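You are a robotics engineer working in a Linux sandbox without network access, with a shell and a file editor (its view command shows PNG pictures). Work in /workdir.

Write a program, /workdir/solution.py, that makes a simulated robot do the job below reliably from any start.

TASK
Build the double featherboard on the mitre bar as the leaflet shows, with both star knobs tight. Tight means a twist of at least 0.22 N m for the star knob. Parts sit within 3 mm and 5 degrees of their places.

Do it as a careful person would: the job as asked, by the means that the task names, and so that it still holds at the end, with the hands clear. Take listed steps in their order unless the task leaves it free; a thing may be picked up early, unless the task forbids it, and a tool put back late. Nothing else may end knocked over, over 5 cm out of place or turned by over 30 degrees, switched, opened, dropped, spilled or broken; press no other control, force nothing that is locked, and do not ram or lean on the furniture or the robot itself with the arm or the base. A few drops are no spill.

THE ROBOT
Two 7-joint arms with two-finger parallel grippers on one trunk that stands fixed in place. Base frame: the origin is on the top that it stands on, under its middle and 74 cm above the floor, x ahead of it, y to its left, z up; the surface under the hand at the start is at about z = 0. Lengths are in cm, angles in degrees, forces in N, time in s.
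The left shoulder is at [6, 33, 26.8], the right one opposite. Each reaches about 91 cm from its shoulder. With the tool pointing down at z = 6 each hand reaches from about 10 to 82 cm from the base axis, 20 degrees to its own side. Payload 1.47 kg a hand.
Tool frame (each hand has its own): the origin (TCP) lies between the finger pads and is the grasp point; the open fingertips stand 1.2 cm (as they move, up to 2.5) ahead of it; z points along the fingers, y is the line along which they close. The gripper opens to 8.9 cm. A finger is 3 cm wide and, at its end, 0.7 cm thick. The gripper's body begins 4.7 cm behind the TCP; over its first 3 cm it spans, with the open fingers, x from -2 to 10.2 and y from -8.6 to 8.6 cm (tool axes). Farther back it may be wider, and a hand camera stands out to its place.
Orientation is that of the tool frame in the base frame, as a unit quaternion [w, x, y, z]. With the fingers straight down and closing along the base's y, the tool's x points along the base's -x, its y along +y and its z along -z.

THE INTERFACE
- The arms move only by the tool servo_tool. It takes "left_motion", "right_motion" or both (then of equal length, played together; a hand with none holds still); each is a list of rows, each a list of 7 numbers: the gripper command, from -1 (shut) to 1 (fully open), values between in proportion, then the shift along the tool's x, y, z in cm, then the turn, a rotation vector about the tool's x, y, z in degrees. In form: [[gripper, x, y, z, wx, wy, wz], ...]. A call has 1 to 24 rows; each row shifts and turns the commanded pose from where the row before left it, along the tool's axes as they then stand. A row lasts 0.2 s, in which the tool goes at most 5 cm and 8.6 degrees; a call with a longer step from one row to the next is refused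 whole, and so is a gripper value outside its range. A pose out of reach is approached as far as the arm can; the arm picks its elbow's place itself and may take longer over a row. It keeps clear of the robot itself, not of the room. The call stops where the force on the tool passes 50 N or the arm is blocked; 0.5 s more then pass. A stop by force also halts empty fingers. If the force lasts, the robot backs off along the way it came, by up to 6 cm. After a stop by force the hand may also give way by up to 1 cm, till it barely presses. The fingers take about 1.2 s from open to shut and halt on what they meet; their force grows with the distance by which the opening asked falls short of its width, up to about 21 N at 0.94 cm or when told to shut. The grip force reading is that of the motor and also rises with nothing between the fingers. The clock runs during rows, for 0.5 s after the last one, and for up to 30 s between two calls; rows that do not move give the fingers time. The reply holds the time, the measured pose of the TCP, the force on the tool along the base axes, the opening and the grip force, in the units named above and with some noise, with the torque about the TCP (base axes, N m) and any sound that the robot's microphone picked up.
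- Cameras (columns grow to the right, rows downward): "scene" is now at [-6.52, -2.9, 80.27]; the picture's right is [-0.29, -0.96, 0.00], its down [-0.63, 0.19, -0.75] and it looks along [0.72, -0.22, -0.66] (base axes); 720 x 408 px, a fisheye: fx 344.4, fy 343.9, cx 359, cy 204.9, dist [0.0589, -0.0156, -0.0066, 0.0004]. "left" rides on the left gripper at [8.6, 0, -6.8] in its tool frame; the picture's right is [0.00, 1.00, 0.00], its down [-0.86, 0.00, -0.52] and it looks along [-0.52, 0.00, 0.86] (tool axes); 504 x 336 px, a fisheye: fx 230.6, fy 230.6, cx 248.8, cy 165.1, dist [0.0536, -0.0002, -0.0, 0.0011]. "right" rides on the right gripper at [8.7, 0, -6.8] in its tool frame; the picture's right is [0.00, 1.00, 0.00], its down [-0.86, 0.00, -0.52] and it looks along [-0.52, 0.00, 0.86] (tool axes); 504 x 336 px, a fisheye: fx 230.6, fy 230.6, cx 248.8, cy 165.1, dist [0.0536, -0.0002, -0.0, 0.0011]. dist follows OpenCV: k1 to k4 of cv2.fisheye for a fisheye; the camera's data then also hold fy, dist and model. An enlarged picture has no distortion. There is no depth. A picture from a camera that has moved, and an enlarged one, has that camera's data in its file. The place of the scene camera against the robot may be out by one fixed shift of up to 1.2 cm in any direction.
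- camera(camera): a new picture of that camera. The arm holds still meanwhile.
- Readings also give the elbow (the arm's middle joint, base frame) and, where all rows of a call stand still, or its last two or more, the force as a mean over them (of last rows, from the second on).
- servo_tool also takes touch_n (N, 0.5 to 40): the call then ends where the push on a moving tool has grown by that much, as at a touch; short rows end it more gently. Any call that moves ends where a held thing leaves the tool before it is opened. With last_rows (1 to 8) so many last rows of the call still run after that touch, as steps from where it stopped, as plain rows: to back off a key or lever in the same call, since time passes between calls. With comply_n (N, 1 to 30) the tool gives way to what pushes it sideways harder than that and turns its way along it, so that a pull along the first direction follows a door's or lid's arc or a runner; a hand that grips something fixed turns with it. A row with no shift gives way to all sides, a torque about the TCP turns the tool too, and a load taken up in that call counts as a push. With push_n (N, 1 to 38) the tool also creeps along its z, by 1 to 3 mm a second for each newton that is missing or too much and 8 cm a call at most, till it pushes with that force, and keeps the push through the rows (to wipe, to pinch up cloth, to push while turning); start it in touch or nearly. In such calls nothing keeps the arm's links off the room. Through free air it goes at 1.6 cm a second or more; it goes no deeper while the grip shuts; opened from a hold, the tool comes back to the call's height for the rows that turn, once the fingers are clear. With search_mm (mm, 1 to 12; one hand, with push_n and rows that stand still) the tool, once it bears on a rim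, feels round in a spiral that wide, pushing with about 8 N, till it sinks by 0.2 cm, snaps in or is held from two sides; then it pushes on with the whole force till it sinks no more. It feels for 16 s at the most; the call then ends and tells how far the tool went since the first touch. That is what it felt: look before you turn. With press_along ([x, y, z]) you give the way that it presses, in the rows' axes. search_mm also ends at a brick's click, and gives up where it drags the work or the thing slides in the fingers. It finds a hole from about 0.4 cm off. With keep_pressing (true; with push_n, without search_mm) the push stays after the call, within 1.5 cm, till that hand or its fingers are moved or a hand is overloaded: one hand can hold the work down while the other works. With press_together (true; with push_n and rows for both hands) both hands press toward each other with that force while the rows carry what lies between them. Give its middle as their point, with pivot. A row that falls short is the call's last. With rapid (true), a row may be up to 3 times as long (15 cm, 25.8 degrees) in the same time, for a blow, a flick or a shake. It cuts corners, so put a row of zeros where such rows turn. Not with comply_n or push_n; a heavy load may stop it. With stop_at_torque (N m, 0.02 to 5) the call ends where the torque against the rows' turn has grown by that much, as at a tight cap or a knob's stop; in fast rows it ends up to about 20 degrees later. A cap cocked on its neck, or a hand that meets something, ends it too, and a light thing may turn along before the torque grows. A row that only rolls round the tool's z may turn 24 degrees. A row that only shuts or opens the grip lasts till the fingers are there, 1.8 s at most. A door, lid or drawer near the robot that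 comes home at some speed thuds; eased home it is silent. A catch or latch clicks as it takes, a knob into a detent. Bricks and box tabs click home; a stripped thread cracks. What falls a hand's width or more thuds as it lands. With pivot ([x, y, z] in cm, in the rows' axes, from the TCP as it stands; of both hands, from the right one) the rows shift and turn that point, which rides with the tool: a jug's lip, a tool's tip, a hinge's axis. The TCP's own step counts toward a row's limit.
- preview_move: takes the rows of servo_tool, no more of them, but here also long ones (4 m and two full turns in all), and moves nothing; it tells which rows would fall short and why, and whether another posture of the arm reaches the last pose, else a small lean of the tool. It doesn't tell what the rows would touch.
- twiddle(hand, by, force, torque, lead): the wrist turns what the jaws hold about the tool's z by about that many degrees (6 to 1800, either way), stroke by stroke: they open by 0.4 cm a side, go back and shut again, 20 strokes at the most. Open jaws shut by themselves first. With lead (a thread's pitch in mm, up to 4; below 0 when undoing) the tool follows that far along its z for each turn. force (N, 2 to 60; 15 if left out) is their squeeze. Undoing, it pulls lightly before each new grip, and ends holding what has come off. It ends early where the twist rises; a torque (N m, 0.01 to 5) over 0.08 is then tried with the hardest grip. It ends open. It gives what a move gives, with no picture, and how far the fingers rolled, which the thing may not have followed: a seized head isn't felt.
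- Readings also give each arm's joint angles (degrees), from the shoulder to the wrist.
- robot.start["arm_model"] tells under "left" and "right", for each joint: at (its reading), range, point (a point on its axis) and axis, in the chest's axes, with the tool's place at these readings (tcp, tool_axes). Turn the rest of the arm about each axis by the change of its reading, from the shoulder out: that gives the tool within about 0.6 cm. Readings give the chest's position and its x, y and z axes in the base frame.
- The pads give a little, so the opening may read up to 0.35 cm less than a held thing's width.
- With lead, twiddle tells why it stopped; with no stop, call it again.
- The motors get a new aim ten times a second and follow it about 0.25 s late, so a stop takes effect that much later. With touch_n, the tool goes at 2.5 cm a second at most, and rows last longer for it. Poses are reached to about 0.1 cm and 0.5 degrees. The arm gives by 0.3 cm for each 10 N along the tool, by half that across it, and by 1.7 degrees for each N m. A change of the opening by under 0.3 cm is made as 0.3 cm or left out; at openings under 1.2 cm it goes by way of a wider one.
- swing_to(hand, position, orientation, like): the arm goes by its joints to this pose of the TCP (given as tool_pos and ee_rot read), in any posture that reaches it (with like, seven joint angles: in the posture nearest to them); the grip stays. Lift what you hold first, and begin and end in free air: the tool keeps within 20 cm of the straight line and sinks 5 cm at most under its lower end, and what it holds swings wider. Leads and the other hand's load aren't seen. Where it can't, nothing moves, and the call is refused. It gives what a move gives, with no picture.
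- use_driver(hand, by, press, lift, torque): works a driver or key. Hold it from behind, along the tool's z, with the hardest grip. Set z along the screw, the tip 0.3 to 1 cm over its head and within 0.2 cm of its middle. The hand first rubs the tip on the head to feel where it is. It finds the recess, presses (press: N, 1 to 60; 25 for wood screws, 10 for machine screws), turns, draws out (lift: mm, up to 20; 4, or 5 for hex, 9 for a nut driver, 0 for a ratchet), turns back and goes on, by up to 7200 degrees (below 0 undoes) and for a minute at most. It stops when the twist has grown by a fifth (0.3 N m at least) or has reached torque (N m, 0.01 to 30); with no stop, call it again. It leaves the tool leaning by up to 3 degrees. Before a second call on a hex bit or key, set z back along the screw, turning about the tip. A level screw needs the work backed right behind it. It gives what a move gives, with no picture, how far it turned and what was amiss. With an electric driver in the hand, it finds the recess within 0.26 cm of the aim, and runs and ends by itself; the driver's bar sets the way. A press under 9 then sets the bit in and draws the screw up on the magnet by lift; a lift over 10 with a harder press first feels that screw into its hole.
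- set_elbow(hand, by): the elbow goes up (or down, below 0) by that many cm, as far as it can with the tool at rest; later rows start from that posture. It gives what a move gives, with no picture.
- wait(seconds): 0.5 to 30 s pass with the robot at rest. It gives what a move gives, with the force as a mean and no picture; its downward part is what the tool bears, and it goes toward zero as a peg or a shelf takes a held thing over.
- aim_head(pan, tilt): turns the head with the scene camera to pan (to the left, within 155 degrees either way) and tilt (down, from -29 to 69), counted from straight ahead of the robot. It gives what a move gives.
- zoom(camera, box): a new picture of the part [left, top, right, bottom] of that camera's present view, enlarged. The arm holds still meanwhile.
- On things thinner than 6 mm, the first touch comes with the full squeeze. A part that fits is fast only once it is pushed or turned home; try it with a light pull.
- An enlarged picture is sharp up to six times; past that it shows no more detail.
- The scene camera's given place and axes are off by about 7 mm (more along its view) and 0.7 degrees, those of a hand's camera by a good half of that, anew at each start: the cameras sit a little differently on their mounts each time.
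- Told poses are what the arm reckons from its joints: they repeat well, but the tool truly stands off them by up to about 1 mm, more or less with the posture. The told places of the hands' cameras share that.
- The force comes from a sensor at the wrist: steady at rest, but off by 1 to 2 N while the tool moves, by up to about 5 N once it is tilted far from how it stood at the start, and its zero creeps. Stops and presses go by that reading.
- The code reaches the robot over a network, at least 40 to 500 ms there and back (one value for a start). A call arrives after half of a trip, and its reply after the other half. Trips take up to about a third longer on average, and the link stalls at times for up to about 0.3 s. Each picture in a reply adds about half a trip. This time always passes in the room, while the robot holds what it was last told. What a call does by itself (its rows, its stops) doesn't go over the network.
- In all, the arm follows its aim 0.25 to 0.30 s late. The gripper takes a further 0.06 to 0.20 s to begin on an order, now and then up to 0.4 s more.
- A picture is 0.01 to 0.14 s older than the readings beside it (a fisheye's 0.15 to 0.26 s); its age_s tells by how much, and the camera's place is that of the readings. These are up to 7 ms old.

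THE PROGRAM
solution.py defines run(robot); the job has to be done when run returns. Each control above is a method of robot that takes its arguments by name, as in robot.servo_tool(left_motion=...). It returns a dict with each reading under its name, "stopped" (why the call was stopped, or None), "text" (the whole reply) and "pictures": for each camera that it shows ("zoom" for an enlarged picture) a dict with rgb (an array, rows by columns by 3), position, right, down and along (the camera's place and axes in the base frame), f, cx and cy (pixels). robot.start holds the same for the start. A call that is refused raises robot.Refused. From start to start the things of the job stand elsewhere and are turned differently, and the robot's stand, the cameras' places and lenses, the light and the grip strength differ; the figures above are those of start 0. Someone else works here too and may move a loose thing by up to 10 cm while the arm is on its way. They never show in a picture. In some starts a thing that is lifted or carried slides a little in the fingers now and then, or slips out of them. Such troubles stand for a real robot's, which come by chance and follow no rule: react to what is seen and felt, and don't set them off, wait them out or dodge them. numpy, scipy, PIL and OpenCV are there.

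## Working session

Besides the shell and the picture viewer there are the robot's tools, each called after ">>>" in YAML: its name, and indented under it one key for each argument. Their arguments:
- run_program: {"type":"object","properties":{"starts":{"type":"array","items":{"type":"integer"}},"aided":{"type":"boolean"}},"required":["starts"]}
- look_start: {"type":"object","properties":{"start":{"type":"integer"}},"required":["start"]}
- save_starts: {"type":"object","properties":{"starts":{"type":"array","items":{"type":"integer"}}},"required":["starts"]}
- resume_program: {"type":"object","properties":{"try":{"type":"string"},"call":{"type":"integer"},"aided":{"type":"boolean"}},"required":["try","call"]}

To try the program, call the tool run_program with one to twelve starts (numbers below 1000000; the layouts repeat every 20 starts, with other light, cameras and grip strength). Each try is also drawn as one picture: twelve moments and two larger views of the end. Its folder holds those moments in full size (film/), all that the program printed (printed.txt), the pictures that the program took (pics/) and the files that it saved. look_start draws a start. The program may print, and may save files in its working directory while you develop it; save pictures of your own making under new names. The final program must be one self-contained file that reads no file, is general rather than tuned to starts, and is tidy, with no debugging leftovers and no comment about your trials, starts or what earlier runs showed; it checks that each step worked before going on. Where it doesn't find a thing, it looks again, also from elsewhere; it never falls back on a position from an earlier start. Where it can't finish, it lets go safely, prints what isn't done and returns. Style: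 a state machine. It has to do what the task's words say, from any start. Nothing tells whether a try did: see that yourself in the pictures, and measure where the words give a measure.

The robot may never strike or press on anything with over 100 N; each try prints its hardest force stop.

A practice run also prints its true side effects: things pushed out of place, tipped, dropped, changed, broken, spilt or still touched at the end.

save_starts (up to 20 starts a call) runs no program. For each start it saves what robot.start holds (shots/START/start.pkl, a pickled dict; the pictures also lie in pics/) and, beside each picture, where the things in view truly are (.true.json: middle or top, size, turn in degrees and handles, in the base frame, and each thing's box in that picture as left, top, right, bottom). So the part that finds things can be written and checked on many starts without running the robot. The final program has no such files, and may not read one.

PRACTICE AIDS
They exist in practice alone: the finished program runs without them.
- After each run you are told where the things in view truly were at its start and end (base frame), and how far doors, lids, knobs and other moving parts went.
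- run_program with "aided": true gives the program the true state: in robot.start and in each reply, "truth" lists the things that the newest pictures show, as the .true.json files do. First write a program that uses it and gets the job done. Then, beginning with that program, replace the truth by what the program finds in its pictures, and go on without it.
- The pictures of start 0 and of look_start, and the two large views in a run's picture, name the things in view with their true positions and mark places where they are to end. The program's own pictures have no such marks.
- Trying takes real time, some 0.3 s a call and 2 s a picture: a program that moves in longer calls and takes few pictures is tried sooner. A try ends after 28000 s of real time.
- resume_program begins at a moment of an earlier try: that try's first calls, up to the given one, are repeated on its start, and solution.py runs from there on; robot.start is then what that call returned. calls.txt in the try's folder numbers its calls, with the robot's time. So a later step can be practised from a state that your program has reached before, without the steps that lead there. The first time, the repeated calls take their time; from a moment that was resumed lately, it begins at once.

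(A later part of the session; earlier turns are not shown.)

```bash
cd /workdir && wc -l src/*.py && cat src/1_geometry.py src/2_shapes.py
```

```text
   93 src/1_geometry.py
  161 src/2_shapes.py
  286 src/3_vision.py
  186 src/4_arm.py
  396 src/5_job.py
 1122 total
"""Builds the double featherboard on the mitre bar, in the order of the leaflet.

Parts are found by matching their outlines in the pictures and measured by fitting
their edges. A state machine fetches each part, lowers it over the studs, screws the
knobs tight and checks every step by sight and by feel. Lengths are in cm, angles in
degrees, forces in N; a pose is a 4 x 4 matrix in the base frame unless said otherwise.
"""
from dataclasses import dataclass, replace
from functools import cached_property

import cv2
import numpy as np
from scipy.optimize import least_squares
from scipy.spatial.transform import Rotation

UP = np.array([0.0, 0.0, 1.0])


# ---------------------------------------------------------------- poses

def pose(position=(0, 0, 0), turn=(0, 0, 0)):
    """The pose at a position, turned by a rotation vector."""
    matrix = np.eye(4)
    matrix[:3, :3] = Rotation.from_rotvec(np.array(turn, float), degrees=True).as_matrix()
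    matrix[:3, 3] = position
    return matrix


def frame(axes, position):
    """The pose whose axes are the columns of a nearly orthonormal matrix."""
    matrix = pose(position)
    matrix[:3, :3] = Rotation.from_matrix(axes).as_matrix()
    return matrix


def level(x, y, z, yaw=0.0):
    return pose((x, y, z), (0, 0, yaw))


def pointing_down(position, yaw):
    """A tool pose with the fingers down; at yaw 0 they close along the base's y."""
    return level(*position, yaw) @ pose(turn=(0, 180, 0))


def inverse(matrix):
    return np.linalg.inv(matrix)


def apply(matrix, points):
    return np.asarray(points, float) @ matrix[:3, :3].T + matrix[:3, 3]


def shifted(matrix, shift):
    return pose(shift) @ matrix


def at_height(matrix, z):
    return shifted(matrix, (0, 0, z - matrix[2, 3]))


def nudged(matrix, step):
    """The pose shifted by step[:3] and turned about its own origin by step[3:]."""
    result = pose(turn=step[3:]) @ matrix
    result[:3, 3] = matrix[:3, 3] + step[:3]
    return result


def turn_of(matrix):
    return Rotation.from_matrix(matrix[:3, :3]).as_rotvec(degrees=True)


def yaw_of(matrix):
    return np.degrees(np.arctan2(-matrix[0, 1], matrix[1, 1]))


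def tilt_of(matrix):
    """The angle between the pose's z and the vertical, whichever way up it is."""
    return np.degrees(np.arccos(min(1.0, abs(matrix[2, 2]))))


def wrapped(angle, period=360.0):
    return (angle + period / 2) % period - period / 2


def unit(vectors):
    return vectors / np.maximum(np.linalg.norm(vectors, axis=-1, keepdims=True), 1e-9)


def apart(a, b):
    """The level distance between the origins of two poses."""
    return float(np.hypot(*(a[:2, 3] - b[:2, 3])))


# ---------------------------------------------------------------- the kit
# A part's origin is the middle of its underside, between its holes; y runs along the
# bar and x toward the combs' teeth.

BOARD_TOP = 2.0
BAR_THICKNESS = 0.93
STUD_TOP = 8.23
STUD_RADIUS = 0.4
STUDS = (-4.5, 4.5)


def segment(a, b, gap=0.2):
    """Points along a straight edge, each followed by the edge's direction."""
    a, b = np.array(a, float), np.array(b, float)
    count = max(1, round(np.linalg.norm(b - a) / gap))
    share = (np.arange(count)[:, None] + 0.5) / count
    return np.hstack([a + share * (b - a), np.tile(unit(b - a), (count, 1))])


def polygon(corners, z, gap=0.2):
    return np.vstack([segment((*a, z), (*b, z), gap)
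                      for a, b in zip(corners, corners[1:] + corners[:1])])


def rectangle(half_x, half_y):
    return [(-half_x, -half_y), (half_x, -half_y), (half_x, half_y), (-half_x, half_y)]


def circle(radius, z, y=0.0, count=32):
    angle = np.arange(count) * 2 * np.pi / count
    cos, sin, zero = np.cos(angle), np.sin(angle), np.zeros(count)
    return np.column_stack([radius * cos, y + radius * sin, zero + z, -sin, cos, zero])


def star(inset, z, count=96):
    angle = np.arange(count) * 2 * np.pi / count
    radius = 1.71 - inset + 0.29 * np.cos(6 * angle)
    points = np.column_stack([radius * np.sin(angle), radius * np.cos(angle), np.full(count, z)])
    return np.hstack([points, unit(np.roll(points, -1, 0) - np.roll(points, 1, 0))])


def cylinder_edges(y, radius, low, high, eye, foot=False):
    """The two flanks of an upright cylinder as seen from eye, and the near half of its foot."""
    offset = eye[:2] - (0.0, y)
    toward = np.arctan2(offset[1], offset[0])
    spread = np.arccos(min(1.0, radius / max(np.linalg.norm(offset), 1e-9)))
    edges = []
    for angle in (toward - spread, toward + spread):
        base = (radius * np.cos(angle), y + radius * np.sin(angle))
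        edges.append(segment((*base, low), (*base, high), 0.12))
    if foot:
        rim = circle(radius, low, y, 48)
        edges.append(rim[(rim[:, :2] - (0.0, y)) @ unit(offset) > radius * np.cos(spread)])
    return np.vstack(edges)


@dataclass
class Kind:
    """What one kind of part looks like and how it is held."""
    name: str
    height: float
    outline: list                # corners of the footprint
    top: np.ndarray              # edges that show from any side above
    face: np.ndarray             # points on the top face
    tint: tuple                  # weights on log red, green, blue: high on the part, low round it
    period: float                # turn after which it looks the same; 0 for a round part
    rests: tuple = (0.0,)        # heights over the board at which it may lie
    cylinders: tuple = ()
    width: float = 0.0           # between the fingers
    grip_x: float = 0.0          # middle of the grip
    grip_z: float = 0.0          # fingertips over the underside

    def edges(self, eye):
        return np.vstack([self.top] + [cylinder_edges(*c[:4], eye, *c[4:]) for c in self.cylinders])

    @cached_property
    def radius(self):
        return float(np.linalg.norm(self.outline, axis=1).max())

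    @cached_property
    def corners(self):
        return np.array([(x, y, z) for x, y in self.outline for z in (0.0, self.height)])

    @cached_property
    def surround(self):
        """Points a little outside of the footprint, at the height of the top face."""
        rim = polygon(self.outline, self.face[0, 2], 0.5)
        return rim[:, :3] + 0.9 * np.cross(rim[:, 3:], UP)


def disc(radius):
    return [tuple(point) for point in circle(radius, 0.0, count=12)[:, :2]]


def strip(half_y, xs, z):
    return np.array([(x, y, z) for x in xs for y in np.linspace(-half_y, half_y, 24)
                     if abs(abs(y) - STUDS[1]) > 0.7])


def comb(name, tint):
    corners = [(-1.6, 8.0), (-1.6, -8.0)]
    for start in np.linspace(-8.0, 7.58, 21):
        corners += [(1.4, start), (4.0, start - 1.6), (4.0, start - 1.18), (1.4, start + 0.42)]
    teeth = polygon(corners, 1.6, 0.6)
    body = polygon([(1.4, 8.0), (-1.6, 8.0), (-1.6, -8.0), (1.4, -8.0)], 1.6, 0.12)
    top = [teeth[teeth[:, 0] > 1.39], body[body[:, 0] < 1.39]]
    top += [circle(0.465, 1.6, y, 48) for y in STUDS]
    outline = [(-1.6, -8.0), (1.4, -8.0), (4.0, -9.6), (4.0, 6.4), (1.4, 8.0), (-1.6, 8.0)]
    return Kind(name, 1.6, outline, np.vstack(top), strip(7.5, (-1.0, 0.0, 0.9), 1.6), tint, 360,
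                width=5.6, grip_x=1.2, grip_z=0.25)


BAR = Kind("mitre bar", STUD_TOP, rectangle(1.5, 10.5),
           np.vstack([polygon(rectangle(1.47, 10.47), BAR_THICKNESS - 0.04, 0.25)]
                     + [circle(0.3, STUD_TOP, y) for y in STUDS]),
           strip(10.0, (-1.0, 1.0), BAR_THICKNESS), (-2.5, 0.0, 2.5), 180,
           cylinders=tuple((y, STUD_RADIUS, 1.4, STUD_TOP - 0.2) for y in STUDS))
WALNUT = comb("walnut comb", (-0.3, -1.0, -0.3))
MAPLE = comb("maple comb", (0.0, 1.0, 1.5))
STRAP = Kind("clamp strap", 0.8, rectangle(1.2, 6.5),
             np.vstack([polygon(rectangle(1.19, 6.49), 0.8, 0.15)]
                       + [circle(0.465, 0.8, y, 40) for y in STUDS]),
             strip(6.0, (-0.7, 0.0, 0.7), 0.8), (-1.0, 0.0, 1.0), 180, rests=(0.8, 0.0),
             width=2.4, grip_z=0.15)
SPACER = Kind("spacer", 2.2, disc(1.3),
              np.vstack([circle(1.25, 2.2, count=64), circle(0.455, 2.2, count=40)]),
              circle(0.85, 2.2)[:, :3], (-0.7, -0.5, 0.0), 0,
              cylinders=((0.0, 1.3, 0.05, 2.1, True),), width=2.6, grip_z=0.5)
WASHER = Kind("thick washer", 0.3, disc(1.2),
              np.vstack([circle(1.15, 0.3, count=64), circle(0.445, 0.3, count=40)]),
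              circle(0.8, 0.3)[:, :3], (-3.0, 0.0, 3.0), 0, rests=(1.2, 0.0),
              cylinders=((0.0, 1.2, 0.03, 0.25, True),), width=2.4, grip_z=-0.15)
KNOB = Kind("star knob", 2.8, disc(2.0), star(0.02, 2.68),
            np.vstack([circle(r, 2.8, count=16)[:, :3] for r in (0.5, 1.1)]), (2.0, -2.0, 0.0), 60,
            width=3.53, grip_z=1.2)


def stud_tips(covered, studs):
    """What shows of the studs over a stack of that height."""
    low = min(covered + 0.15, STUD_TOP - 0.5)
    return replace(BAR, top=np.vstack([circle(0.3, STUD_TOP, y, 48) for y in studs]),
                   cylinders=tuple((y, STUD_RADIUS - 0.01, low, STUD_TOP - 0.2) for y in studs))


@dataclass
class Step:
    """One part of the leaflet: seat is its underside over the bar's, y its place along the bar."""
    kind: Kind
    seat: float
    y: float


def leaflet_steps():
    steps, seat = [], BAR_THICKNESS
    for kind, places in ((WALNUT, (0.0,)), (SPACER, STUDS), (MAPLE, (0.0,)), (STRAP, (0.0,)),
                         (WASHER, STUDS), (KNOB, STUDS)):
        steps += [Step(kind, seat, y) for y in places]
        seat += kind.height
    return steps
```

```bash
cd /workdir && cat src/3_vision.py
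```

```text
# ---------------------------------------------------------------- seeing

def sample(image, uv):
    """The image at the pixel positions uv, of shape (rows, columns, 2); zero outside."""
    return cv2.remap(image, uv.astype(np.float32), None, cv2.INTER_LINEAR)


def edge_field(image, blur, floor):
    """Per pixel, the edge's doubled angle as a vector whose length nears 1 on a clear edge."""
    smooth = cv2.GaussianBlur(image, (0, 0), blur)
    gx = cv2.Sobel(smooth, cv2.CV_32F, 1, 0, scale=0.125)
    gy = cv2.Sobel(smooth, cv2.CV_32F, 0, 1, scale=0.125)
    energy = (gx * gx + gy * gy).sum(2)
    noise = max(floor ** 2, 4.0 * float(np.percentile(energy[::3, ::3], 35)))
    return np.dstack([(gx * gx - gy * gy).sum(2), (2 * gx * gy).sum(2)]) / (energy + noise)[..., None]


def doubled(directions):
    """The doubled angle of the normals of plane directions, as in edge_field."""
    x, y = np.moveaxis(unit(directions), -1, 0)
    return np.stack([y * y - x * x, -2 * x * y], -1)


class View:
    """A picture and the camera that took it; mount corrects the camera's told pose."""

    def __init__(self, picture, mount=np.eye(4)):
        self.picture = picture
        self.told = frame(np.array([picture[k] for k in ("right", "down", "along")]).T,
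                          picture["position"])
        self.pose = self.told @ mount

    @cached_property
    def image(self):
        return np.log(self.picture["rgb"].astype(np.float32) + 15.0)

    @cached_property
    def smooth(self):
        return cv2.GaussianBlur(self.image, (0, 0), 0.9)

    @cached_property
    def field(self):
        return edge_field(self.image, 1.3, 0.008)

    def pixels(self, local):
        """Where points, given in the camera's axes, show in the picture."""
        p = self.picture
        if "dist" in p:
            radius = np.maximum(np.hypot(local[..., 0], local[..., 1]), 1e-9)
            angle = np.minimum(np.arctan2(radius, local[..., 2]), 1.5)
            scale = angle * np.polyval([*p["dist"][::-1], 1.0], angle ** 2) / radius
        else:
            scale = 1.0 / np.maximum(local[..., 2], 1e-3)
        return local[..., :2] * scale[..., None] * (p["f"], p.get("fy", p["f"])) + (p["cx"], p["cy"])

    def project(self, points):
        return self.pixels(apply(inverse(self.pose), points))

    def inside(self, uv, margin=3.0):
        size = np.array(self.picture["rgb"].shape[1::-1])
        return np.all((uv >= margin) & (uv <= size - 1 - margin), axis=-1)

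    def scale(self, points):
        """Pixels per cm at these points."""
        return self.picture["f"] / np.linalg.norm(points - self.pose[:3, 3], axis=-1)

    def edges(self, kind, place):
        """A part's edges from here: points of the part, their pixels and their directions."""
        edges = kind.edges(apply(inverse(place), self.pose[:3, 3]))
        uv = self.project(apply(place, edges[:, :3]))
        along = self.project(apply(place, edges[:, :3] + 0.01 * edges[:, 3:])) - uv
        return edges[:, :3], uv, unit(along)


def outline_match(view, kind, place):
    """How well the picture's edges run along those of a part at this place, up to 1."""
    _, uv, along = view.edges(kind, place)
    seen = max(view.inside(uv).sum(), 0.7 * len(uv))
    return float((sample(view.field, uv[None])[0] * doubled(along)).sum() / seen)


def tint_match(view, kind, place):
    """How far a part's face stands out from its surround in its own colour, about 1 if clearly."""
    tints = []
    for points in (kind.face, kind.surround):
        uv = view.project(apply(place, points))
        uv = uv[view.inside(uv)]
        if len(uv) < 5:
            return 0.0
        tints.append(np.median(sample(view.smooth, uv[None])[0] @ kind.tint))
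    return float(tints[0] - tints[1])


def nearest_edges(view, kind, place, reach):
    """Pairs the part's edges with the picture's within reach: points, pixels, normals, weights."""
    points, uv, along = view.edges(kind, place)
    scale = view.scale(apply(place, points))
    normal = along[:, ::-1] * (1, -1)
    span = max(2.5, reach * float(scale.mean()))
    offsets = np.arange(-np.ceil(span) - 1, np.ceil(span) + 1.25, 0.5)
    line = uv[:, None] + offsets[:, None] * normal[:, None]
    profile = sum(sample(view.smooth, line + side * along[:, None]) for side in (-1.5, 0.0, 1.5))
    slope = np.linalg.norm(profile[:, 2:] - profile[:, :-2], axis=2) / 3
    before, middle, after = slope[:, :-2], slope[:, 1:-1], slope[:, 2:]
    offsets = offsets[2:-2]
    merit = np.sqrt(middle) * np.exp(-1.5 * (offsets / span) ** 2)
    merit *= (middle >= before) & (middle > after)
    best = np.arange(len(uv)), merit.argmax(1)
    bend = np.minimum(before[best] - 2 * middle[best] + after[best], -1e-9)
    found = offsets[best[1]] + 0.25 * np.clip((before[best] - after[best]) / bend, -1, 1)
    uv = uv + found[:, None] * normal
    weight = np.clip((sample(view.field, uv[None])[0] * doubled(along)).sum(1), 0, 1) ** 2
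    keep = view.inside(uv, span + 2) & (merit[best] > 0) & (weight > 0.05)
    return points[keep], uv[keep], (normal / scale[:, None])[keep], weight[keep]


def fit(views, kind, start, spread, reaches=(0.3, 0.15, 0.08, 0.05), mount_spread=(0,) * 6):
    """Fits a part's pose to the edges in the views.

    spread tells how far the pose may differ from start in each of its six ways (see
    nudged), mount_spread the same for the camera on its mount. Returns both corrections
    applied: the pose, and the mount's change.
    """
    spreads = np.array([*spread, *mount_spread], float)
    free = spreads > 0

    def poses(values):
        step = np.zeros(12)
        step[free] = values * spreads[free]
        return nudged(start, step[:6]), pose(step[6:9], step[9:])

    def misses(values, pairs):
        place, change = poses(values)
        return np.concatenate([
            ((view.pixels(apply(inverse(camera @ change) @ place, points)) - uv) * normal).sum(1)
            for view, camera, (points, uv, normal, _) in zip(views, cameras, pairs)])

    cameras = [view.pose for view in views]
    values = np.zeros(free.sum())
    for reach in reaches:
        for _ in range(2):
            pairs = [nearest_edges(view, kind, poses(values)[0], reach) for view in views]
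            weight = np.concatenate([pair[3] * 60 / max(len(pair[3]), 60) for pair in pairs])
            for _ in range(3):
                miss = misses(values, pairs)
                slopes = np.column_stack([(misses(values + 1e-3 * way, pairs) - miss) / 1e-3
                                          for way in np.eye(len(values))])
                trust = weight / (1 + (3 * miss / reach) ** 2) ** 2 / (0.4 * reach) ** 2
                values = values - np.linalg.solve(
                    (slopes.T * trust) @ slopes + np.eye(len(values)),
                    (slopes.T * trust) @ miss + values)
            for view, camera in zip(views, cameras):
                view.pose = camera @ poses(values)[1]
    return poses(values)


def spot(view, kind, z, box, most=4):
    """Likely poses of a part that lies level at height z within box (x0, y0, x1, y1)."""
    cell = 0.1 if kind.radius < 3 else 0.14
    half = int((kind.radius + 1.2) / cell)
    xs = np.arange(box[0] - half * cell, box[2] + (half + 1) * cell, cell)
    ys = np.arange(box[1] - half * cell, box[3] + (half + 1) * cell, cell)
    top = kind.face[0, 2]
    plane = np.stack([*np.meshgrid(xs, ys), np.full((len(ys), len(xs)), z + top)], -1)
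    uv = view.project(plane)
    seen = cv2.erode(view.inside(uv).astype(np.uint8), np.ones((7, 7), np.uint8)) > 0
    if seen.sum() < 100:
        return []
    shrink = float(np.median(view.scale(plane[seen]))) * cell
    flat = sample(cv2.GaussianBlur(view.image, (0, 0), max(0.3, 0.4 * shrink)), uv)
    flat[~seen] = flat[seen].mean(0)
    edges = edge_field(flat, 1.0, 0.02) * seen[..., None]
    tint = flat @ np.array(kind.tint, np.float32)
    rim = kind.top[np.abs(kind.top[:, 2] - top) < 0.2]

    def stamp(points, values, turn):
        patch = np.zeros((2 * half + 1, 2 * half + 1, np.shape(values)[-1]), np.float32)
        column, row = (np.round(apply(turn, points)[:, :2] / cell).astype(int) + half).T
        np.add.at(patch, (row, column), np.asarray(values) / len(points))
        return patch

    best = np.full((len(ys) - 2 * half, len(xs) - 2 * half), -9.0, np.float32)
    best_yaw = np.zeros_like(best)
    for yaw in np.arange(0, max(kind.period, 1), min(10.0, 20.0 / kind.radius)):
        turn = level(0, 0, 0, yaw)
        lines = stamp(rim[:, :3], doubled(apply(turn, rim[:, 3:])[:, :2]), turn)
        contrast = stamp(kind.face, [1.0], turn) - stamp(kind.surround, [1.0], turn)
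        score = cv2.matchTemplate(edges, lines, cv2.TM_CCORR)
        score += 0.5 * np.clip(cv2.matchTemplate(tint, contrast, cv2.TM_CCORR), -0.6, 0.6)
        better = score > best
        best[better], best_yaw[better] = score[better], yaw
    places = []
    while len(places) < most and best.max() > 0.4:
        row, column = np.unravel_index(best.argmax(), best.shape)
        places.append(level(xs[column + half], ys[row + half], z, best_yaw[row, column]))
        cv2.circle(best, (int(column), int(row)), int(1.2 / cell), -9.0, -1)
    return places


def box_round(place, margin):
    x, y = place[:2, 3]
    return x - margin, y - margin, x + margin, y + margin


def box_corners(box):
    return np.array([(x, y, BOARD_TOP + 1.0) for x in box[::2] for y in box[1::2]])


@dataclass
class Sighting:
    kind: Kind
    place: np.ndarray
    match: float


def sightings(view, kind, box, heights, slack=0.1):
    """The parts of a kind that lie in box at one of the heights, the best match first.

    slack is how far their height may seem to be off in this view.
    """
    found = []
    for z in heights:
        for place in spot(view, kind, z, box):
            if tint_match(view, kind, place) > 0.15:
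                spread = (0.5, 0.5, slack, 0, 0, 3.0 if kind.period else 0)
                place = fit([view], kind, place, spread, (0.3, 0.15, 0.08))[0]
                found.append(Sighting(kind, place, outline_match(view, kind, place)))
    best = []
    for one in sorted(found, key=lambda one: -one.match):
        if one.match > 0.5 and all(apart(one.place, other.place) > 2.0 for other in best):
            best.append(one)
    return best


def zoom_box(lens, camera, points):
    """The part of a camera's wide view that holds the points; lens is any such view."""
    uv = lens.pixels(apply(inverse(camera), points))
    size = np.array(lens.picture["rgb"].shape[1::-1])
    low = np.clip(uv.min(0), 0, size - 30)
    high = np.clip(uv.max(0), low + 30, size)
    return [int(value) for value in (*low, *high)]


def mount_from(views, bars):
    """The camera mount's correction and the bar's pose that agree best with single-view fits."""
    def poses(values):
        return pose(values[:3], values[3:6]), level(*values[6:8], BOARD_TOP, values[8])

    def misses(values):
        mount, bar = poses(values)
        return np.concatenate([0.05 * values[:6]] + [
            (apply(inverse(view.told @ mount) @ bar, BAR.corners)
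             - apply(inverse(view.pose) @ seen, BAR.corners)).ravel()
            for view, seen in zip(views, bars)])

    start = [0] * 6 + [*bars[0][:2, 3], yaw_of(bars[0])]
    return poses(least_squares(misses, start, loss="soft_l1", f_scale=0.05).x)


def held_place(view, kind, tool, grip):
    """Where a part sits in the fingers, though it may have slid or swung from grip."""
    expected = tool @ grip
    points = view.edges(kind, expected)[0]
    edges = kind.edges(apply(inverse(expected), view.pose[:3, 3]))[::max(1, len(points) // 150)]
    field = edge_field(view.image, max(1.3, 0.03 * float(view.scale(expected[:3, 3]))), 0.005)
    slides = np.array([(x, 0.0, z) for x in np.arange(-1.5, 1.51, 0.05)
                       for z in np.arange(-0.6, 1.51, 0.1)])
    slides = slides[np.argsort(np.linalg.norm(slides, axis=1))]
    to_camera = inverse(view.pose) @ tool
    middle = apply(grip, (kind.grip_x, 0.0, kind.height / 2))
    starts = [expected]
    for swing in (0, -2, 2, -4, 4, -7, 7, -10, 10, -14, 14, -20, 20, -28, 28):
        swung = pose(middle, (0, swing, 0)) @ pose(-middle) @ grip
        local = apply(to_camera, apply(swung, edges[:, :3])[None] + slides[:, None])
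        uv = view.pixels(local)
        along = view.pixels(local + 0.01 * edges[:, 3:] @ (to_camera @ swung)[:3, :3].T) - uv
        score = (sample(field, uv) * doubled(along)).sum(2).mean(1)
        starts.append((score.max(), tool @ shifted(swung, slides[score.argmax()])))
    starts[1:] = [start for _, start in sorted(starts[1:], key=lambda pair: -pair[0])[:3]]
    spread = (0.1, 0.1, 0.1, 1.0, 1.0, 1.0 if kind.period else 0)
    places = [fit([view], kind, start, spread, (0.12, 0.07, 0.04))[0] for start in starts]
    matches = [outline_match(view, kind, place) for place in places]
    best = 0 if matches[0] > max(matches) - 0.04 else int(np.argmax(matches))
    return Sighting(kind, places[best], matches[best])
```

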